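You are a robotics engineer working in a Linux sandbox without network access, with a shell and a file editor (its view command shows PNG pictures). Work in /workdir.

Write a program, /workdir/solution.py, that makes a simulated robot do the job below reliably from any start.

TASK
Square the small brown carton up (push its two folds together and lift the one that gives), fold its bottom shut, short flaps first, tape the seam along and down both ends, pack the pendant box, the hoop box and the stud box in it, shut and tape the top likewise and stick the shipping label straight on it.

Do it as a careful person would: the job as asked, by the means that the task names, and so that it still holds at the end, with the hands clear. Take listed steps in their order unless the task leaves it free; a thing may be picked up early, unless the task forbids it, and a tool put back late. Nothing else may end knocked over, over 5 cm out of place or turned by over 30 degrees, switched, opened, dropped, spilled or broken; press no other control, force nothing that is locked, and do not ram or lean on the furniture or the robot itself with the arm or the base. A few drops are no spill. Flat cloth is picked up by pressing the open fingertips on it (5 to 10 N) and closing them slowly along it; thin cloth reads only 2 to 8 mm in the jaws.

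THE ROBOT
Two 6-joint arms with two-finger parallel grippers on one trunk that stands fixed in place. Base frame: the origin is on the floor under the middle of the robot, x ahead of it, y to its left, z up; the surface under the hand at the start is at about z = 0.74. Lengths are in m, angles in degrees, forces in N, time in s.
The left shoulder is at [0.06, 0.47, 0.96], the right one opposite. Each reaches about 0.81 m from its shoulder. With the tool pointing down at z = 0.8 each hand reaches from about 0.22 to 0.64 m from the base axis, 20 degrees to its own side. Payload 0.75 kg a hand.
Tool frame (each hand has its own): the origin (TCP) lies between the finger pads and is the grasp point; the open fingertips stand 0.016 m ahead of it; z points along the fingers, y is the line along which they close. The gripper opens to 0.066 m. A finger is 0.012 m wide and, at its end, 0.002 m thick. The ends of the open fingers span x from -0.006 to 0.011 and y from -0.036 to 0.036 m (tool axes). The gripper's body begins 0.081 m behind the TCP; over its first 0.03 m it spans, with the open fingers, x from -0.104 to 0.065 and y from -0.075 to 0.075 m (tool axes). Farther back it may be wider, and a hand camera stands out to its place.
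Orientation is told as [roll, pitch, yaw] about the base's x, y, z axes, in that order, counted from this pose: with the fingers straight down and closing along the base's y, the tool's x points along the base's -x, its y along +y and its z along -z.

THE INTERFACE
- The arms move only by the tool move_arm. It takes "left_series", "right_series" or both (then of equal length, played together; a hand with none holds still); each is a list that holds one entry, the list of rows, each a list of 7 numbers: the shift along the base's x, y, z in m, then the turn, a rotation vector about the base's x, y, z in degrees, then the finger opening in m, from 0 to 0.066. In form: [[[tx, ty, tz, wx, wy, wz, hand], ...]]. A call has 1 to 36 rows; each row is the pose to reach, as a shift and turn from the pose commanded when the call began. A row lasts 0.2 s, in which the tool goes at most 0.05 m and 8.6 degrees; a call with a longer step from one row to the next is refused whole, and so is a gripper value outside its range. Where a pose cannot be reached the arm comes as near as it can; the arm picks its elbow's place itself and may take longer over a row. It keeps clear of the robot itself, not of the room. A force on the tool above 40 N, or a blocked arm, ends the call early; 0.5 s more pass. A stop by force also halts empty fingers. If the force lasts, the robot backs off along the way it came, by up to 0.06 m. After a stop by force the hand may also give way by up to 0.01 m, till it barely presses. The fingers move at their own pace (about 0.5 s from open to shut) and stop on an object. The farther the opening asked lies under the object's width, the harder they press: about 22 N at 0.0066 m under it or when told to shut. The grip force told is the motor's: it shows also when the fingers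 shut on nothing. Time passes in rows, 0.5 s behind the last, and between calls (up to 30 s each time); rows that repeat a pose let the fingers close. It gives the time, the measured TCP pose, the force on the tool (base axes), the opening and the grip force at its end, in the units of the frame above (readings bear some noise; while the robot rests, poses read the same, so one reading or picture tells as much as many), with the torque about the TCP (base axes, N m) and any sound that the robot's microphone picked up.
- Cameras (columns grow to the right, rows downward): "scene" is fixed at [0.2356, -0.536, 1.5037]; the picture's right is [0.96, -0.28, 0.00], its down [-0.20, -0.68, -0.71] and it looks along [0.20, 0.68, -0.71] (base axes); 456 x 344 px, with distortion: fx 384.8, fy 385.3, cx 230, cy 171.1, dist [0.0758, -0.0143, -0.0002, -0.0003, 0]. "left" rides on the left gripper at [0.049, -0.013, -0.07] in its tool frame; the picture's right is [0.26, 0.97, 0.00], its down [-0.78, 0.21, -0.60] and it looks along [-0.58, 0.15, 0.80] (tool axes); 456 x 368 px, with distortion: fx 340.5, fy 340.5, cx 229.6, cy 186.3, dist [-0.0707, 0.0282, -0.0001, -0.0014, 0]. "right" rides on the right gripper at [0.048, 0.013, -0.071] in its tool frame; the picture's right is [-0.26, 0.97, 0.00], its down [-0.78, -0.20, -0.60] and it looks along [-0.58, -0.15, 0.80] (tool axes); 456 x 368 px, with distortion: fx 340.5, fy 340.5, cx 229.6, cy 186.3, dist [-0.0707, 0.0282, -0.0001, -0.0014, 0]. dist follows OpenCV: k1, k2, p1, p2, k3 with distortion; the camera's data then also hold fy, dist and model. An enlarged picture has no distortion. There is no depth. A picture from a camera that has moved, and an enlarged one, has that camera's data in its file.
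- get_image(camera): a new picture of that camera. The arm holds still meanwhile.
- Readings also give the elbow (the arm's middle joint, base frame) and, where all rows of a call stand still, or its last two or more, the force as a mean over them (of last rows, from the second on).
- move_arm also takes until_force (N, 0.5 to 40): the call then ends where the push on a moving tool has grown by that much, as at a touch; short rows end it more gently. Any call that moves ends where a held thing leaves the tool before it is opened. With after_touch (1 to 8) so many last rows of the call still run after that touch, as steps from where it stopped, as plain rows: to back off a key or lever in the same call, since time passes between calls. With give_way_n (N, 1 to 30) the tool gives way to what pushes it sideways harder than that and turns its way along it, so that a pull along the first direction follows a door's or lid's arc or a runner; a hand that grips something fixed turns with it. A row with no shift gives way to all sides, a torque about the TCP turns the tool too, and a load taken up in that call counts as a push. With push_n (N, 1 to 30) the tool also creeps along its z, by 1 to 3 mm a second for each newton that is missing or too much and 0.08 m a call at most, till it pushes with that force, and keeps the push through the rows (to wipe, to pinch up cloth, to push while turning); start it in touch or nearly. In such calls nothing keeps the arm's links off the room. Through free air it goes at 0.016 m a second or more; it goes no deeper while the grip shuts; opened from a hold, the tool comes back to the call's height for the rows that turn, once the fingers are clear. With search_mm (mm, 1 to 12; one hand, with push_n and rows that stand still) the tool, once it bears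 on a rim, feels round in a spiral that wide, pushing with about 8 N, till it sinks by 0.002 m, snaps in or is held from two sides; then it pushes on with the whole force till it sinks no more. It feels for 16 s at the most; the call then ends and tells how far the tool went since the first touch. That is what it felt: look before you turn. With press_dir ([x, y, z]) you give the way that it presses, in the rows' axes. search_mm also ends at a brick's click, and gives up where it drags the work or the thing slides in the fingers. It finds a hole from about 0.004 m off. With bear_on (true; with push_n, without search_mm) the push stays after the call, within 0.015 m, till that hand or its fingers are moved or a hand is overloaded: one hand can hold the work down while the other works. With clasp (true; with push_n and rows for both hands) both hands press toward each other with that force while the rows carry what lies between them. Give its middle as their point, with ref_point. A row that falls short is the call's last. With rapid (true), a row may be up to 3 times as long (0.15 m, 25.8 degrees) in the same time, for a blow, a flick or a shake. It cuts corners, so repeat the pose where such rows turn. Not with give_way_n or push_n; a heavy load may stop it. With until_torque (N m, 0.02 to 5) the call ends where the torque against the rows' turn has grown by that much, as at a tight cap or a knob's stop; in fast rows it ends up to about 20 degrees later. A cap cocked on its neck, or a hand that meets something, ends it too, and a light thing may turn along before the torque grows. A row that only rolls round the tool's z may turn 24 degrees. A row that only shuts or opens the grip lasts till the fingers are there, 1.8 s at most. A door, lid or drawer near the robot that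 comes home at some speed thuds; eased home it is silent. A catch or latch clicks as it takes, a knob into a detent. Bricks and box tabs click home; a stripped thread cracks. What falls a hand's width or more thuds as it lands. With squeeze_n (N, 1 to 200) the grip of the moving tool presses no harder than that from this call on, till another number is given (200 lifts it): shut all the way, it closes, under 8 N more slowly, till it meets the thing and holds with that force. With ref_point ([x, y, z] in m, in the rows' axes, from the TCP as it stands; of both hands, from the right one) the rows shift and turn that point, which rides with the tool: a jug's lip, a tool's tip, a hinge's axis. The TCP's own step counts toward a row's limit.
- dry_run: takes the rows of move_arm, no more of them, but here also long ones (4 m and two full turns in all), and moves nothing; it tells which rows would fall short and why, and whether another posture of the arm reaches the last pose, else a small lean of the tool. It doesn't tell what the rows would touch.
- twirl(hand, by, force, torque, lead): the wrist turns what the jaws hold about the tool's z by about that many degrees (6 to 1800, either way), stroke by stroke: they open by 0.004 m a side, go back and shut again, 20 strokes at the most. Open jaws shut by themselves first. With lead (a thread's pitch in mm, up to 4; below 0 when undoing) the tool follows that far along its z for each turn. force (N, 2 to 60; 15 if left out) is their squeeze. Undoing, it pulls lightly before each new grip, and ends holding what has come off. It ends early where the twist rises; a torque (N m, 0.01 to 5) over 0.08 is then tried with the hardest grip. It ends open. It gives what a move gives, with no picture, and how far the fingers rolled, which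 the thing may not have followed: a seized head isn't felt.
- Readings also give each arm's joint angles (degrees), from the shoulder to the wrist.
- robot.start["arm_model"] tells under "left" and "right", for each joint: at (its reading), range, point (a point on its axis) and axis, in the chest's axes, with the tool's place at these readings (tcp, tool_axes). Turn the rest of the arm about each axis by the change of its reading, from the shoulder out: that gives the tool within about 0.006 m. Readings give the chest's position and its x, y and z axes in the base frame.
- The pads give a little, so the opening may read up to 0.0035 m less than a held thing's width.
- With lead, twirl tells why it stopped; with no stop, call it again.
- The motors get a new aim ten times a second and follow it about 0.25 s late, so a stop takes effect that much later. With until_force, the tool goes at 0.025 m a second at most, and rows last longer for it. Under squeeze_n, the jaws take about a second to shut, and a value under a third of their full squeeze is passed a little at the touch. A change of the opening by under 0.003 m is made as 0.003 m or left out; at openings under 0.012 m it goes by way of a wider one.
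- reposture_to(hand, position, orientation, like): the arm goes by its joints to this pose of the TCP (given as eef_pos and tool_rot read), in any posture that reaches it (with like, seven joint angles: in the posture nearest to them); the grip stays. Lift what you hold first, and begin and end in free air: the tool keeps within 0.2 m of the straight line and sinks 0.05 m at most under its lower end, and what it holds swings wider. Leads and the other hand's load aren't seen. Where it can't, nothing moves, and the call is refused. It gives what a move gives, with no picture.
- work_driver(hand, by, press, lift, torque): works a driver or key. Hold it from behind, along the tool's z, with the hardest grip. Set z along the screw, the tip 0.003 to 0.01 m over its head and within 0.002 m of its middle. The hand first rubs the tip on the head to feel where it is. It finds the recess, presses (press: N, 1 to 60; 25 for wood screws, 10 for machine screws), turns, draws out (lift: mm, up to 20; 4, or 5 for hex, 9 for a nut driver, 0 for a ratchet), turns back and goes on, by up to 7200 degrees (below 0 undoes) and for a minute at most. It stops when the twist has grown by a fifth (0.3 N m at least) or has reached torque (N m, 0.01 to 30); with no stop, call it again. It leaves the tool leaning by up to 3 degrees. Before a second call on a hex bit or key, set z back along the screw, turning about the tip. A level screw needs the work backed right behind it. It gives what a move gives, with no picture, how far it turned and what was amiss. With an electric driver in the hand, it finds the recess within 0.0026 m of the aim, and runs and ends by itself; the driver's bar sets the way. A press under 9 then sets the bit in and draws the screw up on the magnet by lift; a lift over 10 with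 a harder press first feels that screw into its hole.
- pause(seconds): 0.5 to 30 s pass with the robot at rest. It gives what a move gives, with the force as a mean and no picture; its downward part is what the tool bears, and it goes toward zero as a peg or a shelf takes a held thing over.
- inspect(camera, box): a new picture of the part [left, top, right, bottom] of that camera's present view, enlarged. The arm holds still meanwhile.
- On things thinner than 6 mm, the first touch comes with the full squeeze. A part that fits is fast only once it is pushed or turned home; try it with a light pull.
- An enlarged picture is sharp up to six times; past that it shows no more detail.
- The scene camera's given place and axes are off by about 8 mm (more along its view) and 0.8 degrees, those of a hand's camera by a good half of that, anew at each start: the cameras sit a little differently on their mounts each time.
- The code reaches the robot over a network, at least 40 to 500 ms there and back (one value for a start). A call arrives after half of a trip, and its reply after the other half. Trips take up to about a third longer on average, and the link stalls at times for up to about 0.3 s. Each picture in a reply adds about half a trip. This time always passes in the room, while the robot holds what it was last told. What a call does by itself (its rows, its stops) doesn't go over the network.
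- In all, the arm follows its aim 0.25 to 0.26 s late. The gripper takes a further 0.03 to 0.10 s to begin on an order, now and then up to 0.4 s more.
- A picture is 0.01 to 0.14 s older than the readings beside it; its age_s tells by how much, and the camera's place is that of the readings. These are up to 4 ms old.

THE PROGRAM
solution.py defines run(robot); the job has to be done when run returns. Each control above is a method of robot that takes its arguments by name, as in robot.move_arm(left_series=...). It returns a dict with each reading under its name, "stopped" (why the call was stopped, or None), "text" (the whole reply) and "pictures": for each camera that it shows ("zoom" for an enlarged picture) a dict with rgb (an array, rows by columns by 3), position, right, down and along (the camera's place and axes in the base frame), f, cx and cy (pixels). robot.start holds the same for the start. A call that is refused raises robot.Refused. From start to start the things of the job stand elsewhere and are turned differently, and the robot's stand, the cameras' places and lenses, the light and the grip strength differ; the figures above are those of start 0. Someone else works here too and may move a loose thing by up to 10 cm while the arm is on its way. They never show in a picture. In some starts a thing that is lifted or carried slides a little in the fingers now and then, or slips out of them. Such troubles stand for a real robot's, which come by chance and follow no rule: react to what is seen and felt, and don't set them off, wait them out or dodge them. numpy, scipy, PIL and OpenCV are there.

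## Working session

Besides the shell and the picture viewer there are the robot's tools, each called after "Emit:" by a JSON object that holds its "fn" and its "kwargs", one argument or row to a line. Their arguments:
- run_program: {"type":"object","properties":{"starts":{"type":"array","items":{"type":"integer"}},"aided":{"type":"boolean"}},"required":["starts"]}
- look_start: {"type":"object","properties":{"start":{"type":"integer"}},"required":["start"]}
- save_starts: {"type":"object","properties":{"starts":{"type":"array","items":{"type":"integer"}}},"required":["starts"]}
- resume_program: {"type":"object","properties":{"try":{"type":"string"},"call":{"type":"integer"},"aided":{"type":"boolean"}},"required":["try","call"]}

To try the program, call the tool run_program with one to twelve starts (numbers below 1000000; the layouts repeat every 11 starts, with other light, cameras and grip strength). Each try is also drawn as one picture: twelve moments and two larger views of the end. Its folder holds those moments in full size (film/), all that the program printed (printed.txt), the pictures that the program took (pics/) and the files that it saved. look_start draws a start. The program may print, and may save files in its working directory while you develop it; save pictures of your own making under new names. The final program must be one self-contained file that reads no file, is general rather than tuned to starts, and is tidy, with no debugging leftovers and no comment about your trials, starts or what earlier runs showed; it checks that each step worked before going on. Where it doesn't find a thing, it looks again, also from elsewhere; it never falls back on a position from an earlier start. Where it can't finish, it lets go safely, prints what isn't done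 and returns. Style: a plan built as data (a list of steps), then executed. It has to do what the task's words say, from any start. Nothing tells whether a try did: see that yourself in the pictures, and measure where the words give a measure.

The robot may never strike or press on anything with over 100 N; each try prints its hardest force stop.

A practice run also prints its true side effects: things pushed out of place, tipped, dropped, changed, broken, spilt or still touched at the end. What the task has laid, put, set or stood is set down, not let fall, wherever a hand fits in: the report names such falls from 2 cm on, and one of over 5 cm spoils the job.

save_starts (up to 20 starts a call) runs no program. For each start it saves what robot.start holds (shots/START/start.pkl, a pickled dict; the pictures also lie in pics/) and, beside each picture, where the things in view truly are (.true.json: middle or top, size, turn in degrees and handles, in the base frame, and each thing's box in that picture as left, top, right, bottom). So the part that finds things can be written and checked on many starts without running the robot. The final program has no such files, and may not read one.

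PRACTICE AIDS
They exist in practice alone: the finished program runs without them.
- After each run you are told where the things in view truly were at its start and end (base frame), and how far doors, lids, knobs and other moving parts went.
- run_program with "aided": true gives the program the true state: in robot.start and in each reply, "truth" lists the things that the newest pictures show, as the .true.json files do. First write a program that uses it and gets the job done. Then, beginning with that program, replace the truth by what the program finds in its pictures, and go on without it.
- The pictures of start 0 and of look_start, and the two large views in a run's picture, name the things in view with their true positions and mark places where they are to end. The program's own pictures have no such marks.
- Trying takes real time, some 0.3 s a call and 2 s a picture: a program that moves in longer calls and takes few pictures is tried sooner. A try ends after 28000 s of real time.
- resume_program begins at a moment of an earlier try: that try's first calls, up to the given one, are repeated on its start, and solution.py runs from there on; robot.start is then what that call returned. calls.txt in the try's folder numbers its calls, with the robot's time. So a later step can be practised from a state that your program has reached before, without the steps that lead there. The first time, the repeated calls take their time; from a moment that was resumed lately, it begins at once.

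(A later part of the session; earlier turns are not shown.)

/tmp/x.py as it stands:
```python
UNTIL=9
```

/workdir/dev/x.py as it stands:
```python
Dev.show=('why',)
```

```bash
cd /workdir && cat src/d_things.py; cat src/b_sight.py
```

```text
# ---------------------------------------------------------------- the things of the job

HALF_LONG, HALF_WIDE, CARD = 0.1, 0.075, 0.004      # the carton's inside, and its card
LONG_RIM, SHORT_RIM, FLAP = 0.0457, 0.0418, 0.076   # the hinges' distance from the middle, and the flaps' length
BOX = np.array([0.09, 0.055, 0.034])
LABEL, LABEL_LEVEL = np.array([0.09, 0.06]), TABLE + 0.075
BOX_HUES = {'pendant box': (-0.17, 0.3, -0.4), 'hoop box': (-0.1, -0.49, 0), 'stud box': (0.52, 0.13, 0.21)}
WHITE, RED = (0.6, 0.06, 0.06), (-0.3, 0.49, 0.07)
CELL = 0.005
GRID = np.stack(np.meshgrid(np.arange(0.14, 0.8, CELL), np.arange(-0.75, 0.75, CELL), [0], indexing='ij'), -1)[:, :, 0]

# The tape gun's axes start at its hub: x from the handle to the nose, z up as it lies on the table.
ROLLER, HANDLE, GUN_LEVEL = np.array([0.1075, -0.06, 0]), np.array([-0.0835, -0.027, 0]), TABLE + 0.029
GUN = [slab((-0.187, -0.0585), (-0.038, -0.016), (-0.015, 0.015)), drum(np.zeros(2), 0.054, (-0.024, 0.024)),
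       drum(np.zeros(2), 0.038, (0.024, 0.026)), drum(ROLLER[:2], 0.0125, (-0.024, 0.026))]


def carton_solids(corner, folds, legs):
    """The walls, with those flaps that are not folded yet, and the upper flaps. x runs along the carton and z through it.
    Walls and folds go left, right, near, far."""
    long, wide = HALF_LONG * X, HALF_WIDE * toward(corner)
    walls, flaps = [], []
    for k, (middle, along) in enumerate(((-long, wide), (long, wide), (-wide, long), (wide, long))):
        out = np.cross(unit(along), UP)
        out *= np.sign(out @ middle)
        half, middle, across, rim = norm(along), middle + CARD / 2 * out, (-CARD / 2, CARD / 2), (SHORT_RIM, LONG_RIM)[k // 2]
        height = -rim - FLAP * legs, rim + FLAP * (folds is None)
        walls += placed([slab((-half, half), across, height)], middle, np.c_[unit(along), out, UP])
        if folds is not None:
            flaps += placed([slab((0.002 - half, half - 0.002), across, (0, FLAP))], middle + rim * UP,
                            np.c_[unit(along), arc(folds[k], out, 1), arc(90 + folds[k], out, 1)])
    return walls + flaps


def likeness(views, points, hue, masked=False):
    """How much the pictures show a hue at each of the points, from 0 to 1."""
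    total, seen, leeway = 0, 0, (0.45 if hue[0] > 0 else 0.9, 0.2, 0.2)
    for view in views:
        pixels = view.project(points)
        valid = view.shows(pixels) & ~(masked & view.at(view.arms, pixels))
        total, seen = total + valid * np.exp(-norm((view.at(view.hues, pixels) - hue) / leeway) ** 2), seen + valid
    return total / (seen + 0.3)


def peaks(image, count):
    """The places on the table at which a map stands out from what lies round them."""
    image = cv2.blur(image, (11, 11)) - 1.5 * cv2.blur(image, (35, 35))
    for _ in range(count):
        place = GRID[np.unravel_index(image.argmax(), image.shape)]
        image[norm(GRID - place) < 0.05] = -1
        yield place


class Thing:
    """Something to be found in pictures. Its values begin with x, y and yaw."""
    level, hue, patch = TABLE, None, None   # the height, hue and half size of a plain part round its origin
    radius, stray, masked, enough, sure = 0.09, 0.024, True, 0.4, 0.6
    spread, turns = [0.01, 0.01, 5], np.arange(0, 180, 6.0)

    def __init__(self, name):
        self.name, self.values = name, np.zeros(len(self.spread))

    @property
    def centre(self):
        return at_height(self.values, self.level)

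    @property
    def axes(self):
        return spin(self.values[2])

    def facing(self, views, point):
        """The views that show a point best."""
        views = [view for view in views if view.shows(view.project(point), 15)]
        return sorted(views, key=lambda view: norm(view.project(point) - np.divide(view.size, 2)))[:6]

    def score(self, views, values):
        score = agreement(views, self.shape(values), self.masked)
        if self.hue is not None:
            spots = np.array(list(itertools.product(*np.outer(self.patch, np.linspace(-1, 1, 7)), [0])))
            points = at_height(values, self.level) + spots @ spin(values[2]).T
            score *= min(1, 3.5 * likeness(views, points, self.hue, self.masked).mean())
        return score

    def best(self, views, values, reach, turns, step, count=2):
        views = self.facing(views, at_height(values, self.level))
        fits = [fit(views, self.shape, guess, self.spread, self.masked)
                for guess in sweep(views, self.shape, values, reach, turns, step, self.masked, count if views else 0)]
        return max([(self.score(views, found), found) for found in fits], key=lambda pair: pair[0], default=(0, values))

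    def anywhere(self, views):
        places = peaks(likeness(views, GRID + self.level * UP, self.hue), 4)
        return [self.best(views, place, 0.024, self.turns, 0.004) for place in places]

    def around(self, views):
        return self.anywhere(views)

    def update(self, views, near=True, far=True):
        """Seeks it where it was and, if it is not plain there, round that place; or else anywhere. Tells whether it was found."""
        if near:
            results = [self.best(views, self.values, self.stray, np.arange(-9, 10, 3.0), self.stray / 8)]
            if views and far and results[0][0] < self.sure:
                results += [(score - 0.08, values) for score, values in self.around(views)]
        else:
            results = self.anywhere(views)
        self.quality, values = max(results, key=lambda pair: pair[0], default=(0, None))
        if self.quality >= self.enough:
            self.values = values
        return self.quality >= self.enough


class Box(Thing):
    level, patch = LID, (0.038, 0.021)

    def __init__(self, name):
        super().__init__(name)
        self.hue = BOX_HUES[name]

    def shape(self, values):
        return placed([slab(*np.outer(BOX, [-0.5, 0.5]))], at_height(values, LID - BOX[2] / 2), spin(values[2]))


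class Label(Thing):
    """The label on its feeder; its yaw points from the free end inward."""
    level, hue, patch, radius, masked, turns = LABEL_LEVEL, WHITE, (0.04, 0.026), 0.11, False, np.arange(-60, 61, 5.0)

    @property
    def tip(self):
        return self.centre - LABEL[0] / 2 * self.axes[:, 0]

    def shape(self, values):
        solids = [slab(*np.outer(LABEL, [-0.5, 0.5]), (-0.0005, 0)),
                  slab((-0.013, 0.095), (-0.0585, 0.0585), (TABLE - LABEL_LEVEL, -0.001))]
        return placed(solids, at_height(values, LABEL_LEVEL), spin(values[2]))

    def update(self, views, near=True, far=True):
        views = [view.unprinted() for view in views]
        found = super().update(views, near, far)
        if found:
            self.values = fit(self.facing(views, self.centre), lambda values: self.shape(values)[:1], self.values, self.spread, self.masked)
        return found


class LaidLabel(Label):
    """As much of the label as lies flat on the carton, from its far end on."""
    level, masked, enough = TABLE + 2 * LONG_RIM + CARD, True, 0.5

    def __init__(self, values, length):
        self.name, self.values, self.length = 'label', values, length

    def shape(self, values):
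        solid = slab(LABEL[0] / 2 - np.array([self.length, 0]), LABEL[1] * np.array([-0.5, 0.5]), (-0.0005, 0))
        return placed([solid], at_height(values, self.level), spin(values[2]))


class Gun(Thing):
    level, hue, patch, radius, turns = GUN_LEVEL + 0.026, RED, (0.024, 0.024), 0.17, np.arange(-180, 180, 5.0)

    def shape(self, values):
        return placed(GUN, at_height(values, GUN_LEVEL), spin(values[2]))


class Blank(Thing):
    """The carton on its side: x, y and yaw of the wall on the table, and the angle at which the next one rises."""
    radius, enough, sure, spread = 0.23, 0.42, 0.6, [0.01, 0.01, 5, 3]

    @property
    def hinge(self):
        """The middle of the right edge of the wall on the table."""
        return self.centre + HALF_LONG * self.axes[:, 0] + CARD / 2 * UP

    def shape(self, values):
        axes = np.c_[toward(values[2]), UP, toward(values[2] - 90)]
        middle = at_height(values, TABLE + CARD) + axes @ (HALF_WIDE * toward(values[3]))
        return placed(carton_solids(values[3], None, True), middle, axes)

    def around(self, views):
        if self.values[3] < 10:
            return [self.best(views, self.values, 0.12, np.arange(-36, 37, 3.0), 0.006, 3)]
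        return [self.best(views, np.r_[self.values[:3], rise], 0.12, np.arange(-12, 13, 4.0), 0.006, 1) for rise in range(4, 95, 8)]

    def anywhere(self, views):
        if self.values[3] > 10:
            return [self.best(views, np.r_[self.values[:3], rise], 0.2, np.arange(-36, 37, 6.0), 0.008, 1) for rise in range(4, 95, 8)]

        def outline(values):
            return placed([slab((-0.177, 0.177), (-0.12, 0.12), (0, 2 * CARD))], at_height(values, TABLE), spin(values[2]))

        patch, results = np.array([0.42, 0.15, TABLE]), []
        for x, y, yaw in sweep(self.facing(views, patch), outline, patch * [1, 1, 0], 0.24, np.arange(0, 180, 3.0), 0.008):
            for way in (yaw, yaw - 180):
                guess = np.r_[[x, y] - HALF_WIDE * toward(way)[:2], way, 2]
                results.append(self.best(views, guess, 0.009, np.arange(-3, 4, 1.5), 0.003, 1))
        return results


class Carton(Thing):
    """The carton on end: x, y and yaw, the angle of its corners, and how far the four upper flaps are folded."""
    radius, stray, enough, sure, spread = 0.17, 0.048, 0.28, 0.45, [0.01, 0.01, 5, 4, 6, 6, 6, 6]
    legs = True     # the lower flaps are still open, and it stands on them

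    @property
    def middle(self):
        return at_height(self.values, TABLE + LONG_RIM + (FLAP if self.legs else CARD / 2))

    @property
    def level(self):
        return self.middle[2] + SHORT_RIM

    @property
    def folds(self):
        return self.values[4:]

    def shape(self, values):
        return placed(carton_solids(values[3], values[4:], self.legs), at_height(values, self.middle[2]), spin(values[2]))

    def around(self, views):
        return [self.best(views, self.values, 0.12, np.arange(-36, 37, 4.0), 0.006, 3)]

    def anywhere(self, views):
        return [self.best(views, self.values, 0.2, np.arange(-90, 90, 5.0), 0.008, 4)]

    def recognise(self, views, states):
        """Finds which of several states the flaps are in, and how far the long ones are folded."""
        fits = [self.best(views, np.r_[self.values[:4], folds], self.stray, np.arange(-9, 10, 3.0), self.stray / 8) for folds in states]
        self.values = max(fits, key=lambda pair: pair[0])[1]
        if self.folds[2] > 15:
            for k in (2, 3):
                self.read_fold(views, k, 0, 70)

    def read_fold(self, views, k, low, high):
        """Finds how far a flap is folded, between two bounds."""
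        def shown(angle):
            self.values[4 + k] = angle
            solids = self.shape(self.values)
            return sum((trace(view, solids, 0.0025, True, [4 + k])[4] - 0.3).sum() for view in views)

        self.values = self.values.copy()
        self.values[4 + k] = max(np.arange(low, high + 1, 2.5), key=shown)


def table_edge(wood):
    """How far ahead of the robot the table begins, given a map of where wood shows."""
    profile = np.percentile(wood[:45, 40:200], 70, axis=1)
    return GRID[np.flatnonzero(profile < 0.5 * np.median(profile[-8:])).max(initial=0), 0, 0]


def bare_up_to(wood, near, right, left):
    """How far ahead a strip of the table is bare."""
    x, y = GRID[:, 0, 0], GRID[0, :, 1]
    taken = (cv2.medianBlur(wood.astype(np.float32), 5)[:, (y > right) & (y < left)] < 0.25).sum(1) > 3
    return x[taken & (x > near)].min(initial=x[-1])


# ---------------------------------------------------------------- cameras

# Standard errors: the scene camera's place and turn, then for each arm its joints and its camera's place and turn.
ERRORS = np.r_[[0.006] * 3, [0.6] * 3, np.tile([.5, .5, .5, 2.5, 2.5, 2.5, .003, .003, .003, .4, .4, .4], 2)]
LID = TABLE + 0.034                             # the boxes' printed lids give the level
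WOOD = (0, 0.25, 0.38)                          # lightness, redness and yellowness of the table and the card
LENS = np.array([0.0485, -0.013, -0.0705])      # the left camera in its tool's axes; the right one mirrors it
LENS_AXES = frame([-0.58, 0.15, 0.8], np.array([0.26, 0.97, 0]))


class View:
    """A picture freed of distortion, and the place from which it was taken."""

    def __init__(self, picture, hand=None):
        self.hand, self.q = hand, hand and hand.q_read
        self.focal = np.array([picture['f'], picture.get('fy', picture['f'])])
        self.middle = np.array([picture['cx'], picture['cy']])
        self.told = np.array(picture['position']), frame(picture['along'], np.array(picture['right']))
        self.rgb = np.ascontiguousarray(picture['rgb'])
        self.size = self.rgb.shape[1::-1]
        if 'dist' in picture:
            matrix = np.r_[np.c_[np.diag(self.focal), self.middle], [UP]]
            maps = cv2.initUndistortRectifyMap(matrix, np.array(picture['dist']), None, matrix, self.size, cv2.CV_32F)
            self.rgb = cv2.remap(self.rgb, *maps, cv2.INTER_CUBIC, borderMode=cv2.BORDER_REPLICATE)

    def place(self, errors):
        """Sets the true place and axes, given the errors of the cameras and joints."""
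        eye, axes = self.told
        if self.hand is None:
            self.eye, self.axes = eye + errors[:3], turn(errors[3:6]) @ axes
        else:
            own = errors[6:18] if self.hand.sign > 0 else errors[18:]
            (p, told), (true_p, true) = self.hand.fk(self.q), self.hand.fk(self.q + own[:6])
            self.eye = true_p + true @ (told.T @ (eye - p) + own[6:9])
            self.axes = true @ turn(own[9:]) @ told.T @ axes
        return self

    def project(self, points):
        local = (points - self.eye) @ self.axes
        return local[..., :2] / np.maximum(local[..., 2:], 0.01) * self.focal + self.middle

    def shows(self, pixels, border=3):
        return np.all((pixels > border) & (pixels < np.subtract(self.size, border + 1)), -1)

    def local_rays(self, pixels):
        flat = (np.asarray(pixels, float) - self.middle) / self.focal
        return unit(np.concatenate([flat, np.ones_like(flat[..., :1])], -1))

    def on_level(self, pixels, z):
        """Where the rays through pixels meet a level plane."""
        rays = self.local_rays(pixels) @ self.axes.T
        return self.eye + rays * ((z - self.eye[2]) / np.minimum(rays[..., 2:], -0.02))

    def pixel_size(self, points):
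        return norm(points - self.eye) / self.focal[0]

    def tones(self):
        """Lightness, redness and yellowness, as logarithms so that the light's strength drops out."""
        r, g, b = np.log(cv2.GaussianBlur(self.rgb.astype(np.float32), (0, 0), 0.9) + 10).transpose(2, 0, 1)
        return np.dstack([(r + g + b) / 3, r - g, g - b])

    def slopes(self):
        """The change of the tones along columns and rows, in units of a plain edge."""
        slopes = np.stack([cv2.Sobel(self.tones * np.float32([1, 2, 1.3]), cv2.CV_32F, 1 - k, k) / 8 for k in (0, 1)], 2)
        return slopes / max(0.018, 2.5 * np.median(np.sqrt((slopes ** 2).sum((2, 3)))))

    def hues(self):
        """The tones set so that the wood has its known hue, which frees them of the camera's colour cast."""
        tones = self.tones[::3, ::3].reshape(-1, 3)
        wooden = (abs(tones[:, 1] - WOOD[1]) < 0.2) & (abs(tones[:, 2] - WOOD[2]) < 0.26) & (tones[:, 0] > 3.9)
        hues = self.tones - np.float32(np.median(tones[wooden], 0) - WOOD if wooden.sum() > 200 else (4.7, 0, 0))
        hues[..., 1:] /= np.maximum(norm(hues[..., 1:]) / 0.5, 1)[..., None]
        return hues

    def arms(self):
        """Where the picture is grey and not bright over some width, as the robot is."""
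        dull = (norm(self.hues[..., 1:]) < 0.24) & (self.hues[..., 0] < 0.1)
        return cv2.dilate(cv2.morphologyEx(dull.astype(np.uint8), cv2.MORPH_OPEN, np.ones((7, 7))), np.ones((7, 7))) > 0

    def unprinted(self):
        """The same view with fine dark print wiped off."""
        view = copy.copy(self)
        view.rgb = cv2.morphologyEx(self.rgb, cv2.MORPH_CLOSE, cv2.getStructuringElement(cv2.MORPH_ELLIPSE, (9, 9)))
        for name in ('tones', 'slopes', 'hues'):
            view.__dict__.pop(name, None)
        return view

    def cover(self, middles, radii):
        """Counts balls as part of the arms."""
        for middle, radius in zip(middles, radii):
            if (middle - self.eye) @ self.axes[:, 2] > radius:
                centre, size = self.project(middle).astype(int).tolist(), int(radius / self.pixel_size(middle))
                self.arms = cv2.circle(self.arms.astype(np.uint8), centre, size, 1, -1) > 0

    def at(self, image, pixels):
        column, row = np.clip(np.rint(pixels), 0, np.subtract(self.size, 1)).astype(int).T
        return image[row.T, column.T]


def features(view):
    """Rays to distinct spots of a picture, and their descriptions."""
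    grey = cv2.cvtColor(view.rgb, cv2.COLOR_RGB2GRAY)
    bright = cv2.erode(cv2.blur(grey, (9, 9)), np.ones((7, 7))) > 0.45 * np.percentile(grey, 70)
    spots, looks = cv2.SIFT_create(900, contrastThreshold=0.015, enable_precise_upscale=True).detectAndCompute(
        grey, bright.astype(np.uint8))
    if looks is None:
        return np.zeros((0, 3)), np.zeros((0, 128))
    return view.local_rays([spot.pt for spot in spots]), np.sqrt(looks / looks.sum(1, keepdims=True))


def matches(a, b, seen_a, seen_b):
    """The pairs of spots that two views share."""
    if min(len(seen_a[0]), len(seen_b[0])) < 10:
        return np.zeros((0, 2), int)
    likeness = seen_a[1] @ seen_b[1].T
    second, first = np.sqrt(2.001 - 2 * np.partition(likeness, -2, 1)[:, -2:].T)
    j = likeness.argmax(1)
    i = np.flatnonzero((first < 0.82 * second) & (likeness.argmax(0)[j] == np.arange(len(j))))
    rays_a, rays_b = seen_a[0][i], seen_b[0][j[i]]
    across = np.cross(rays_a @ a.axes.T, rays_b @ b.axes.T)
    near = abs(across @ (b.eye - a.eye)) < 0.06 * norm(across)
    if near.sum() >= 10:
        flat = [rays[near, :2] / rays[near, 2:] for rays in (rays_a, rays_b)]
        agree = cv2.findEssentialMat(*flat, np.eye(3), cv2.RANSAC, 0.99, 0.002, 300)[1]
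        if agree is not None and agree.sum() >= 9:
            return np.c_[i, j[i]][near][agree.ravel() > 0]
    return np.zeros((0, 2), int)


def sightings(views):
    """For all spots seen three times or more: the view, the spot's number and the ray."""
    seen = [features(view) for view in views]
    first = np.cumsum([0] + [len(rays) for rays, _ in seen])
    links = np.vstack([matches(views[i], views[j], seen[i], seen[j]) + first[[i, j]]
                       for i, j in itertools.combinations(range(len(views)), 2) if views[i].hand or views[j].hand])
    spot = connected_components(coo_matrix((np.ones(len(links)), links.T), shape=(first[-1],) * 2), False)[1]
    view = np.repeat(np.arange(len(views)), np.diff(first))
    _, pair, count = np.unique(spot * 1000 + view, return_inverse=True, return_counts=True)
    keep = count[pair] == 1
    keep &= np.bincount(spot, keep)[spot] >= 3
    return view[keep], np.unique(spot[keep], return_inverse=True)[1], np.vstack([rays for rays, _ in seen])[keep]


def adjust(views, errors):
    """Finds the errors with which the rays of all views meet. Also gives the spots and the well matched sightings."""
    view, spot, ray = sightings(views)
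    gather = coo_matrix((np.ones(len(spot)), (spot, np.arange(len(spot))))).tocsr()

    def misses(guess, weight):
        for v in views:
            v.place(guess)
        eye, axes = np.array([v.eye for v in views])[view], np.array([v.axes for v in views])[view]
        along = np.einsum('nij,nj->ni', axes, ray)
        across = (np.eye(3) - along[:, :, None] * along[:, None]) * weight[:, None, None]
        points = np.linalg.solve((gather @ across.reshape(-1, 9)).reshape(-1, 3, 3) + 1e-9 * np.eye(3),
                                 (gather @ np.einsum('nij,nj->ni', across, eye))[..., None])[..., 0]
        local = np.einsum('nji,nj->ni', axes, points[spot] - eye)
        return 340 * (local[:, :2] / np.maximum(local[:, 2:], 0.03) - ray[:, :2] / ray[:, 2:]), points

    def residuals(guess):
        miss, points = misses(guess, weight)
        return np.r_[(miss * np.sqrt(weight)[:, None]).ravel() / scale, (points[lids, 2] - LID) / 0.002]

    weight, lids = np.ones(len(spot)), []
    for round_ in range(18):
        miss, points = misses(errors, weight)
        scale = max(0.7, 1.2 * np.median(norm(miss)))
        weight = (1 + (norm(miss) / scale) ** 2) ** (-1 if round_ < 5 else -2) + 1e-6
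        near = (abs(points[:, 2] - LID) < 0.01) & (gather @ (norm(miss) < 1.5) >= 4)
        if round_ >= 10 and near.sum() > 20:
            lids = near & (abs(points[:, 2] - np.median(points[near, 2])) < 0.002)
        now = residuals(errors)
        slope = np.array([(residuals(errors + step / 1000) - now) * 1000 for step in np.diag(ERRORS)])
        errors = errors - ERRORS * np.linalg.solve(slope @ slope.T + np.eye(len(errors)), slope @ now + errors / ERRORS)
    miss, points = misses(errors, weight)
    good = norm(miss) < 1.5
    return errors, points[np.bincount(spot, good) >= 3], np.bincount(view[good], minlength=len(views))


class Eyes:
    """Takes pictures and knows the errors of the cameras and joints."""

    def __init__(self, bot):
        self.bot, self.errors = bot, np.zeros(len(ERRORS))
        self.whole = self.look()

    def look(self, hand=None):
        camera = hand.side if hand else 'scene'
        return View(self.bot.call('get_image', camera=camera)['pictures'][camera], hand).place(self.errors)

    def zoom(self, point, radius):
        """An enlarged scene picture of what lies round a point, or None if that is out of its sight."""
        middle = self.whole.project(point)
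        half = radius * self.whole.focal[0] / norm(point - self.whole.eye) * np.array([1.15, 0.87])
        if not self.whole.shows(middle, -0.3 * half[1]):
            return None
        middle = np.clip(middle, half, self.whole.size - half)
        box = [int(edge) for edge in (*np.maximum(middle - half, 0), *(middle + half))]
        return View(self.bot.call('inspect', camera='scene', box=box)['pictures']['zoom']).place(self.errors)

    def calibrate(self, views):
        self.errors, points, counts = adjust(views, self.errors)
        self.whole.place(self.errors)
        for hand, offset in zip(self.bot.hands, (self.errors[6:12], self.errors[18:24])):
            hand.q, hand.offset = hand.q + offset - hand.offset, offset
            hand.p, hand.R = hand.fk(hand.q)
        return points, counts
```

```bash
cd /workdir && cat src/c_fit.py; cat dev/fake.py; cat dev/ed.py dev/last.sh dev/tl.sh dev/all.sh dev/trace.py; ls dev runs | tail -80
```

```text
# ---------------------------------------------------------------- fitting shapes to pictures
# A solid is a convex prism: its lower and its upper ring of corners. A shape gives solids for a vector of values.

def prism(outline, low, high):
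    return np.array([np.c_[outline, np.full(len(outline), z)] for z in (low, high)])


def slab(x, y, z):
    return prism([(x[0], y[0]), (x[1], y[0]), (x[1], y[1]), (x[0], y[1])], *z)


def drum(centre, radius, z):
    return prism([centre + radius * toward(a)[:2] for a in range(0, 360, 15)], *z)


def placed(solids, origin, axes):
    return [origin + solid @ axes.T for solid in solids]


def corners_of(solids):
    return np.vstack([solid.reshape(-1, 3) for solid in solids])


def faces(solid):
    """The outward normals of the sides and the two ends, and their offsets."""
    low, high = solid
    cap = np.cross(low[1] - low[0], low[2] - low[1])
    normals = unit(np.vstack([np.cross(np.roll(low, -1, 0) - low, high - low), cap, cap]))
    points = np.vstack([low, low[0], high[0]])
    normals *= np.sign(((points - solid.mean((0, 1))) * normals).sum(1))[:, None]
    return normals, (points * normals).sum(1)


def hidden(solids, eye, points):
    covered = np.zeros(len(points), bool)
    for solid in solids:
        normals, offsets = faces(solid)
        rate = (points - eye) @ normals.T + 1e-12
        meet = (offsets - 0.0002 - normals @ eye) / rate
        covered |= np.where(rate < 0, meet, 0).max(1) < np.where(rate > 0, meet, 1).min(1).clip(max=1)
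    return covered


class Edges:
    """Points along the edges of solids that can be seen from a place."""

    def __init__(self, solids, eye, spacing, only=None):
        pairs, first = [], 0
        for number, solid in enumerate(solids):
            ring = np.arange(solid.shape[1])
            normals, offsets = faces(solid)
            facing = (normals @ eye > offsets)[:-2]
            upright = ring if len(ring) == 4 else ring[facing != np.roll(facing, 1)]
            rims = np.c_[ring, np.roll(ring, -1)]
            if only is None or number in only:
                pairs += list(first + np.vstack([rims, rims + len(ring), np.c_[upright, upright + len(ring)]]))
            first += 2 * len(ring)
        corners = corners_of(solids)
        counts = [int(norm(corners[a] - corners[b]) / spacing + 0.75) for a, b in pairs]
        self.ends = np.repeat(pairs, counts, 0).T
        self.share = np.concatenate([(np.arange(n) + 0.5) / max(n, 1) for n in counts])[:, None]
        self.keep(~hidden(solids, eye, self.points(corners)))

    def keep(self, chosen):
        self.ends, self.share = self.ends[:, chosen], self.share[chosen]

    def points(self, corners):
        return corners[self.ends[0]] * (1 - self.share) + corners[self.ends[1]] * self.share

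    def across(self, view, corners):
        """The directions across the edges in a picture."""
        pixels = view.project(corners)
        return unit((pixels[self.ends[1]] - pixels[self.ends[0]] + 1e-9) @ [[0, 1], [-1, 0]])


def contrast(slopes, across):
    """How much of an edge there is across a direction."""
    x, y = across[..., :1], across[..., 1:]
    return norm(slopes[..., 0, :] * x + slopes[..., 1, :] * y) - norm(slopes[..., 1, :] * x - slopes[..., 0, :] * y)


def trace(view, solids, reach, masked, only=None, spacing=0.007):
    """Seeks the picture's edges beside those of the solids. Gives the edge points, their pixels, the directions
    across, how far off (in m) the picture's edges lie, and how plain they are."""
    corners, edges = corners_of(solids), Edges(solids, view.eye, spacing, only)
    pixels = view.project(edges.points(corners))
    edges.keep(view.shows(pixels) & ~(masked & view.at(view.arms, pixels)))
    points, across = edges.points(corners), edges.across(view, corners)
    pixels, size = view.project(points), view.pixel_size(points)
    if not len(points):
        return edges, pixels, across, size, size
    steps = np.linspace(-1, 1, 21)
    offsets = np.maximum(reach / size, 1.5)[:, None] * steps
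    probes = (pixels[:, None] + offsets[..., None] * across[:, None]).astype(np.float32)
    slopes = np.stack([cv2.remap(view.slopes[:, :, k], probes, None, cv2.INTER_LINEAR) for k in (0, 1)], 2)
    strength = contrast(slopes, across[:, None]) * ~(masked & view.at(view.arms, probes))
    peak = (strength >= np.roll(strength, 1, 1)) & (strength > np.roll(strength, -1, 1)) & (abs(steps) < 1)
    plain = np.tanh(strength.clip(0)) * peak
    best = np.arange(len(points)), (plain * (1 - 0.6 * steps ** 2)).argmax(1)
    return edges, pixels, across, offsets[best] * size, plain[best]


def fit(views, shape, values, spread, masked=True, reaches=(0.008, 0.006, 0.004, 0.003, 0.002, 0.002)):
    """Draws the shape's edges onto those of the pictures. The values keep within about their spread of the first."""
    first = values = np.array(values, float)
    free = np.diag(spread)[np.flatnonzero(spread)]
    for reach in reaches:
        solids, moved = shape(values), np.array([corners_of(shape(values + step / 100)) for step in free])
        matrix, pull = np.eye(len(free)), free @ (first - values) / (free ** 2).sum(1)
        for view in views:
            edges, pixels, across, off, plain = trace(view, solids, reach, masked)
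            size = view.pixel_size(edges.points(corners_of(solids)))
            slope = np.array([((view.project(edges.points(c)) - pixels) * across).sum(1) * size * 100 for c in moved])
            weight = plain ** 2 / (1 + (2.5 * off / reach) ** 2) / 0.003 ** 2
            matrix, pull = matrix + slope * weight @ slope.T, pull + slope * weight @ off
        values = values + np.linalg.solve(matrix, pull) @ free
    return values


def agreement(views, solids, masked=True, only=None, reach=0.0015):
    """The share of the solids' visible edges that the pictures show."""
    plain = np.concatenate([trace(view, solids, reach, masked, only)[4] for view in views])
    return plain.sum() / (len(plain) + 5)


def sweep(views, shape, values, reach, turns, step, masked=True, count=3):
    """Tries a shape, whose first values are x, y and yaw, all over a patch of the table. Gives the best places."""
    line = np.arange(-reach, reach + 1e-6, step)
    shifts = np.array([(x, y, 0) for x in line for y in line], np.float32)
    scores = np.zeros((len(turns), len(shifts)))
    for view in views:
        width = 2 * int(0.6 * step / view.pixel_size(at_height(values, TABLE)) + 0.5) + 1
        maps = np.array([cv2.dilate(np.tanh(contrast(view.slopes, toward(a)[:2]).clip(0) / 1.5) * ~(masked & view.arms),
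                                    np.ones((width, width))) for a in range(0, 180, 15)])
        maps = maps - 0.8 * np.array([cv2.blur(m, (5 * width, 5 * width)) for m in maps])
        maps[:, [0, -1]] = maps[:, :, [0, -1]] = 0
        for k, angle in enumerate(turns):
            solids = shape(np.r_[values[:2], values[2] + angle, values[3:]])
            corners, edges = corners_of(solids), Edges(solids, view.eye, 2.5 * step)
            kind = np.rint(heading(edges.across(view, corners).T) / 15).astype(int) % 12
            pixels = view.project(edges.points(corners) + shifts[:, None])
            column, row = np.clip(np.rint(pixels), 0, np.subtract(view.size, 1)).astype(int).transpose(2, 0, 1)
            scores[k] += maps[kind, row, column].sum(1) / np.sqrt(len(kind))
    found = []
    for _ in range(count):
        k, j = np.unravel_index(scores.argmax(), scores.shape)
        found.append(np.r_[values[:2] + shifts[j, :2], values[2] + turns[k], values[3:]])
        scores[np.ix_(abs(wrap(np.subtract(turns, turns[k]))) < 7, norm(shifts - shifts[j]) < 2.5 * step)] = -np.inf
    return found
"""runs the plan against an ideal robot and a world that does as expected, to catch slips and reach errors: fake.py starts... [-u until]"""
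import sys,pickle,os,json,glob,copy
FAKE=True
exec(open('/workdir/dev/aid.py').read())
os.makedirs('/tmp/fk',exist_ok=True); os.chdir('/tmp/fk')
EDGES=[.245,.2,.29,.23,.2,.18,.265,.2,.2,.225,.2]
GUNS={0:(.48,.52),1:(.40,.50),2:(.46,.48),3:(.52,.53),4:(.40,.60),5:(.35,.49),6:(.44,.5),7:(.42,.5),8:(.41,.58),9:(.42,.57),10:(.35,.5)}
class Fake:
    class Refused(Exception): pass
    def __init__(s,k):
        s.start=pickle.load(open(f'/workdir/shots/{k}/start.pkl','rb')); s.B=Bot(s); s.S=dict(s.start); s.rows=0; s.calls=0; s.pics=0; s.T={}; s.k=k; s.low={}
        for f in sorted(glob.glob(f'/workdir/shots/{k}/pics/*.true.json')+glob.glob(f'/workdir/dev/truth{k}.json')):
            for t in json.load(open(f))['things']: s.T[t['name'].replace('small brown ','')]=t
        s.q={h.side:h.q_read for h in s.B.hands}; s.w={'left':.066,'right':.066}
        s.cmd={h.side:h.fk(s.q[h.side]) for h in s.B.hands}; s.start=s.reply()
    def reply(s,**k):
        r=dict(s.S,stopped=None,text='',**k)
        for h in s.B.hands:
            p,A=h.fk(s.q[h.side]); r[h.side+'_eef_pos']=list(p); r[h.side+'_tool_rot']=list(Rotation.from_matrix(A@DOWN).as_euler('xyz',True))
            r[h.side+'_joint angles']=list(np.insert(s.q[h.side],2,0)); r[h.side+'_gripper_width']=s.w[h.side]
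        return r
    def check(s):
        J=Dev.job; f=[x for x in traceback.extract_stack() if '/src/' in x.filename and '/a_' not in x.filename]; where=f'{f[-1].name}:{f[-1].lineno}' if f else ''
        O=[h.balls(s.q[h.side]) for h in J.hands]
        for h,(o,r) in zip(J.hands,O):
            for n,b in J.bot.blocks.items():
                if n in('things','back','carton'): continue
                d=(b.distance(o[0])-r)[4:].min()
                if d<0.004: k=(where,h.side[0],n); s.low[k]=min(s.low.get(k,1),d)
        D=norm(O[0][0][0][:,None]-O[1][0][0])-O[0][1][:,None]-O[1][1]; d=D.min()
        if d<0.005: k=(where,'arms %d-%d'%np.unravel_index(D.argmin(),D.shape)); s.low[k]=min(s.low.get(k,1),d)
    def move_arm(s,**a):
        s.calls+=1; H=[h for h in s.B.hands if h.side+'_series' in a]; n=len(a[H[0].side+'_series'][0]); assert n<=36; c0=dict(s.cmd)
        for i in range(n):
            for h in H:
                r=a[h.side+'_series'][0][i]; p0,A0=c0[h.side]; pose=p0+r[:3],turn(r[3:6])@A0; qs=h.postures(*pose)
                if qs:
                    q=min(qs,key=lambda q:abs(q-s.q[h.side]).max())
                    if abs(q-s.q[h.side]).max()>30: print('   ! jump',h.side,s.q[h.side].round(),q.round())
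                    s.q[h.side]=q
                else: print('   ! no ik',h.side,pose[0])
                s.cmd[h.side]=pose; s.w[h.side]=max(r[6],0.022*(len(h.load)>0))
            s.check()
        s.rows+=n; return s.reply()
    def reposture_to(s,hand,position,orientation,like):
        s.calls+=1; h=s.B.hands[hand=='right']
        for q in np.linspace(s.q[hand],np.delete(like,2),5)[1:]: s.q[hand]=q; s.check()
        s.cmd[hand]=h.fk(s.q[hand]); return s.reply()
    def pause(s,seconds): return s.reply()
    def get_image(s,camera): s.pics+=1; return {'text':'','pictures':{camera:s.S['pictures'][camera]}}
    def inspect(s,camera,box): r=s.get_image(camera); r['pictures']={'zoom':r['pictures'][camera]}; return r
def update(th,views,near=True,far=True):
    th.quality=1; T=F.T
    if near: return True
    if isinstance(th,Box): th.values=np.r_[T[th.name]['centre'][:2],T[th.name]['yaw']]
    if isinstance(th,Label): t=T['shipping label']; th.values=np.r_[t['centre'][:2],t['yaw']+90]
    if isinstance(th,Gun): t=T.get('red tape gun') or dict(centre=(*GUNS[F.k],0),yaw=10); th.values=np.r_[(t['centre']+spin(t['yaw'])@[.0335,.01,0])[:2],t['yaw']]
    if isinstance(th,Blank): t=T['carton inside']; th.values=np.r_[(t['top']+0.04*toward(t['yaw']+90))[:2],t['yaw'],2]
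    return True
Thing.update=update; Eyes.calibrate=lambda s,v:None; likeness=lambda *a:0; table_edge=lambda w:EDGES[F.k]; bare_up_to=lambda w,n,*a:{0.5:0.62,0.4:max(.44,EDGES[F.k]+.24)}[n]
Bot.touch=lambda s,h,d,x:s.shift(h,0.012*d) or True; Job.feel=lambda s,h,d,z:s.bot.shift(h,0.03*d); Job.holds_box=lambda s,h:True
exec(open('/workdir/dev/fakes.py').read())
def mark(job,k):
    if F.low: print('  ',PLAN[k][1],{' '.join(a):round(1000*v) for a,v in F.low.items()})
    F.low={}
exec(open('/workdir/dev/x.py').read())
for k in sys.argv[1:]:
    t=time.time(); print('--',k,end=' '); F=Fake(int(k)); run(F); print('   calls',F.calls,'rows',F.rows,'pics',F.pics,'%.0fs'%(time.time()-t))
def sub(f,a,b,n=1):
    f=f if '/' in f else 'src/'+f; s=open(f).read(); assert s.count(a)>=1,(f,a); s=s.replace(a,b) if n==0 else s.replace(a,b,n); open(f,'w').write(s)
def between(f,a,b,new):
    f=f if '/' in f else 'src/'+f; s=open(f).read(); i=s.index(a); j=s.index(b,i) if b else len(s); open(f,'w').write(s[:i]+new+s[j:])
#!/bin/bash
# last.sh lines width [run pattern]
D=$(ls -d /workdir/runs/${3:-}* | tail -1); cut -c1-${2:-190} $D/log.txt | tail -${1:-60}
#!/bin/bash
/workdir/dev/last.sh ${1:-40} ${2:-200} $3 | sed 's/ *0\.861\]/]/; s/ *0\.787\]/]/; s/ 0\./ ./g; s/\[0\./[./; s/^ [0-9]* //; s/ yaw / /; s/ phi / /; s/  */ /g'
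#!/bin/bash
cd /workdir; python3 dev/fake.py 0 1 2 3 4 5 > /tmp/fa.txt 2>&1 & python3 dev/fake.py 6 7 8 9 10 > /tmp/fb.txt 2>&1; wait; cat /tmp/fa.txt /tmp/fb.txt | cut -c1-${1:-230}
def tell(h):
    K=Dev.job.carton; o,R,phi,fl=true_carton(); tip=h.pos+TIP*h.rot[:,2]; A=spin(K.values[2]+wrap(heading(R[:,0])-K.values[2],180))
    return f"{h.side[0]}{np.round(1000*(tip-at_height(o,K.level))@A).astype(int)} lag{np.round(1000*h.lag@K.axes).astype(int)} F{np.round(h.force@K.axes).astype(int)}".replace('  ',' ').replace('[ ','[')
def tell_(h): Dev.job.bot.call('get_image',camera='scene'); return tell(h)
Dev.tell=tell_
_C=C
def C(tag='',look=True): _C(re.sub(r' \{.*\}','',tag),look and '|' not in tag)
_pl2=Bot.play
def pl2(s,tracks,*a,**o):
    n=max(map(len,tracks.values()))
    if n>1 and {f.name for f in traceback.extract_stack()}&set(Dev.verbose):
        for k in range(n): _pl2(s,{h:[t[min(k,len(t)-1)]] for h,t in tracks.items()},*a,**o)
    else: _pl2(s,tracks,*a,**o)
Bot.play=pl2
041_start7
042_start7
043_start7
044_start7
045_start7
046_start7
047_start7
048_start7
049_start7
050_start7
051_start7
052_start7
053_start7
054_start7
055_start7
056_start7
057_start7
058_start7
059_start7
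060_start7
061_start7
062_start7
063_start7
064_start7
065_start7
066_start7
067_start7
068_start7
069_start0
069_start3
069_start4
070_start13
070_start16
070_start21
071_start13
072_start13
072_start16
072_start21
073_start16
074_start16
075_start16
076_start16
077_start16
078_start16
079_start16
080_start16
081_start16
082_start16
083_start16
084_start16
085_start16
086_start16
087_start16
088_start16
089_start16
090_start16
091_start16
092_start16
093_start16
094_start16
095_start16
096_start16
097_start16
098_start16
099_start22
099_start23
099_start24
099_start25
099_start26
099_start28
099_start29
099_start30
099_start31
099_start32
101_start28
102_start28
103_start22
104_start22
105_start22
106_start22
```

```bash
cd /workdir && cat dev/fakes.py; time python3 dev/fake.py 0 2>&1 | cut -c1-250
```

```text
Carton.read_fold=lambda *a:None
Job.holds_gun=lambda s:True
def rec(s,v,states):
    if s.folds[2]>80: s.values=np.r_[s.values[:4]+[0,float(os.environ.get('DY',0)),0,0],88,88,52,34]
Carton.recognise=rec; Job.overview=lambda s,t:[]
_r=Job.roll
def r_(s,*a): _r(s,*a); s.bot.heard+='rip snap'; s.aside=0
Job.roll=r_
Job.label_skew=lambda s,l:0
-- 0 edge 0.245 tip [ 0.487 -0.066] leaflet 0.62 display 0.49
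   fold_near_flap {'fold_near_flap:119 arms 4-0': 4}
   start_tape {'roll:128 arms 17-7': -1, 'roll:128 arms 17-5': 3}
   run_tape {'let_top_go:124 arms 17-5': 5}
   why: right 13 of 13 q [ 71.  40.  74. -88.  46. -75.] [ 85.  52.  77. -75.  60. -63.] {'stand': (5, 5, 10)}
   why: right 13 of 13 q [ 71.  40.  74.  92. -60. 105.] [ 85.  52.  77. 105. -46. 117.] {'stand': (5, 5, 10)}
STOP ('fold_near_flap',) Failed('the right hand has no posture for [0.282 0.097 0.946]') g_fold.py:117 <string>:197 a_motion.py:368
   calls 462 rows 1291 pics 92 33s
real	0m32.986s
user	0m33.116s
sys	0m0.171s
```

```bash
cd /workdir && grep -n "near" dev/old/h_close_v1.py | head -30; sed -n '/def at_near_flap/,/def fold_far_flap/p' dev/old/h_close_v1.py; dev/last.sh 30 200 099_start26
```

```text
67:        """Folds the near long flap over the short ones, then the far one. Let go, they keep the short ones down."""
70:        def near(fold, lean, up=0.0, back=0.0):
80:            return [near(0, lean, 0.03, 0.04), near(0, lean, 0.02, 0.01), near(0, lean, 0.003, 0.01), near(22, lean, -0.004),
81:                    near(42, lean, -0.005), near(58, min(lean, 82), -0.003), near(75, min(lean, 73)), near(92, 64), near(92, 64)]
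90:            raise Failed('the near long flap is stuck')
98:        bot.go(right, near(70, min(lean, 73)), near(50, min(lean, 80)), near(35, lean), near(35, lean, 0.02), step=0.015)
99:        bot.fly(right, near(35, lean, 0.05, 0.06))
   # 648 stopped in row 14 (right hand): the force on the tool passed its limit at 40 N (the readings are from after the stop); the command
  f52 carton sr q0.51 [0.408 0.109] [-102, 90, 84, 85, 90, 0] err [0, 0, 0, 0, 3, 3, 72, 1] 1s
  f53 carton s q0.43 [0.389 0.113] [-92, 89, 87, 88, 49, 38] err [24, -1, 0, -1, 26, 26, 44, 32] 0s
  fold 2: 40 true 5
  fold 3: 22 true 5
== 26 ('fold_long_flaps',) done: call 666 t 1120
  f54 carton slr q0.37 [0.389 0.113] [-92, 89, 87, 87, 42, 25] err [24, -1, 1, -1, 25, 26, 37, 20] 3s
  f55 carton slr q0.39 [0.394 0.103] [-101, 89, 85, 88, 42, 26] err [24, -4, 0, -1, 24, 27, 36, 21] 3s
== 27 ('place_for_taping',) done: call 688 t 1156
  f56 tape g s q0.68 [0.451 0.613] [5] err [-2, 1, 1] 0s
   taken, grip 22 roller [-488   88  -45] err [-2  4  5] [3 1 0] th -17 axis u,z [-11  43]
== 28 ('take_gun',) done: call 704 t 1181
   sight grip [-0.083 -0.026 -0.002] tau 50 roller [140   2  -7] err [-1 -9 -2] [-3  0  0] th 9 axis u,z [ 0 -2]
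   sight grip [-0.083 -0.027  0.003] tau 50 roller [140   2  -7] err [-1 -5 -2] [-3  0  0] th 9 axis u,z [ 0 -2]
== 29 ('raise_gun',) done: call 710 t 1191
  f57 carton sr q0.43 [0.394 0.103] [-102, 89, 84, 89, 44, 25] err [23, -4, 0, -1, 0, 28, 38, 20] 2s
   # 724 stopped in row 17 (right hand): the force on the tool passed its limit at 45 N (the readings are from after the stop); the command
  f58 carton sr q0.49 [0.412 0.103] [-94, 89, 90, 90, 91, 91] err [25, -1, 1, -1, 29, 29, 85, 86] 0s
  fold 2: 42 true 5
  fold 3: 25 true 4
  f59 carton sr q0.47 [0.412 0.103] [-95, 90, 90, 90, 49, 35] err [25, -1, 0, 0, 33, 36, 44, 31] 1s
   # 731 right hand out of reach, approached as far as the arm can: row 2 (row 2: the arm would meet the other arm; short by 0.011 m and 1.
   # 732 right hand out of reach, approached as far as the arm can: row 1 (row 1: the arm would meet the other arm; short by 0.013 m and 2.
  f60 carton sr q0.44 [0.401 0.105] [-89, 89, 90, 90, 90, 90] err [1, 1, 2, -1, 33, 36, 86, 86] 1s
  fold 2: 32 true 4
  fold 3: 25 true 4
   # 735 right hand out of reach, approached as far as the arm can: row 14 (row 14: the arm would meet the other arm; short by 0.008 m and 
  f61 carton s q0.55 [0.434 0.106] [-88, 88, 90, 90, 50, 37] err [26, 3, 0, -2, 33, 36, 45, 32] 0s
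STOP ('hold_top',) Failed('the right arm cannot move on: it found no way there; nothing moved') i_tape.py:114 i_tape.py:103 <string>:200 a_motion.py:370 <string>:92 a_motion.py:409 a_motion.py:421
  c [0.407 0.103 0.787] yaw -89 phi 90 bt:4 fB:90 ft:4 lB:90 lt:57 rB:90 rt:54
```

```bash
cd /workdir && for d in runs/099_start2[2-6] runs/098_start16 runs/106_start22; do echo $d $(stat -c %y $(ls -tr $d/mark_* | head -1) | cut -c12-19) $(stat -c %y $d/log.txt | cut -c12-19); done; ls -l --time-style=full-iso runs/099_start26/mark_* | awk '{print substr($7,1,8), $9}' | sed 's/runs.099_start26.//' | paste - - -; grep -ho '[0-9]*s$' runs/099_start26/log.txt | tr -d s | paste -sd+ | bc; cat runs/099_start26/calls.txt | tail -3 | cut -c1-150
```

```text
runs/099_start22 23:22:35 23:24:51
runs/099_start23 23:22:35 23:24:19
runs/099_start24 23:15:48
runs/099_start25 23:15:49
runs/099_start26 23:22:26 23:32:23
runs/098_start16 23:02:39
runs/106_start22 00:13:29 00:13:29
23:22:26 mark_00_152.20_0.2424_-0.4706.pkl	23:23:17 mark_01_265.60_0.2438_-0.4736.pkl	23:23:37 mark_02_303.70_0.2926_-0.4748.pkl
23:24:13 mark_03_357.30_0.3177_-0.2433.pkl	23:24:40 mark_04_403.50_0.3040_-0.2044.pkl	23:25:01 mark_05_439.00_0.4650_-0.0203.pkl
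23:25:01 mark_06_440.40_0.4652_-0.0205.pkl	23:25:13 mark_07_463.40_0.4242_0.0881.pkl	23:25:28 mark_08_490.40_0.4320_-0.0546.pkl
23:25:55 mark_09_545.70_0.2450_-0.4762.pkl	23:26:05 mark_10_570.30_0.4311_-0.0572.pkl	23:26:14 mark_11_594.00_0.4147_-0.0584.pkl
23:26:22 mark_12_605.50_0.3662_-0.0588.pkl	23:26:39 mark_13_630.20_0.3657_0.1010.pkl	23:26:57 mark_14_653.30_0.3785_0.1016.pkl
23:27:14 mark_15_678.70_0.4229_0.0778.pkl	23:27:41 mark_16_718.50_0.4607_-0.4752.pkl	23:27:55 mark_17_744.20_0.2428_-0.4755.pkl
23:28:14 mark_18_780.40_0.3855_-0.0741.pkl	23:28:26 mark_19_800.00_0.3742_-0.1869.pkl	23:28:51 mark_20_861.50_0.2426_-0.0150.pkl
23:29:17 mark_21_921.20_0.2425_-0.0210.pkl	23:29:39 mark_22_966.10_0.2425_-0.0166.pkl	23:29:57 mark_23_999.90_0.4450_-0.0123.pkl
23:30:17 mark_24_1037.80_0.4191_0.0855.pkl	23:30:35 mark_25_1063.70_0.4444_-0.0508.pkl	23:31:10 mark_26_1119.80_0.2445_-0.4745.pkl
23:31:30 mark_27_1156.10_0.4279_-0.0552.pkl	23:31:41 mark_28_1181.00_0.4250_-0.0558.pkl	23:31:47 mark_29_1190.60_0.3676_-0.0559.pkl
735 1234.1 s move_arm
736 1234.5 s inspect
737 1235.6 s get_imagels: cannot access 'runs/099_start24/mark_*': No such file or directory
stat: missing operand
Try 'stat --help' for more information.
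ls: cannot access 'runs/099_start25/mark_*': No such file or directory
stat: missing operand
Try 'stat --help' for more information.
stat: cannot statx 'runs/098_start16/log.txt': No such file or directory
bash: bc: command not found
```

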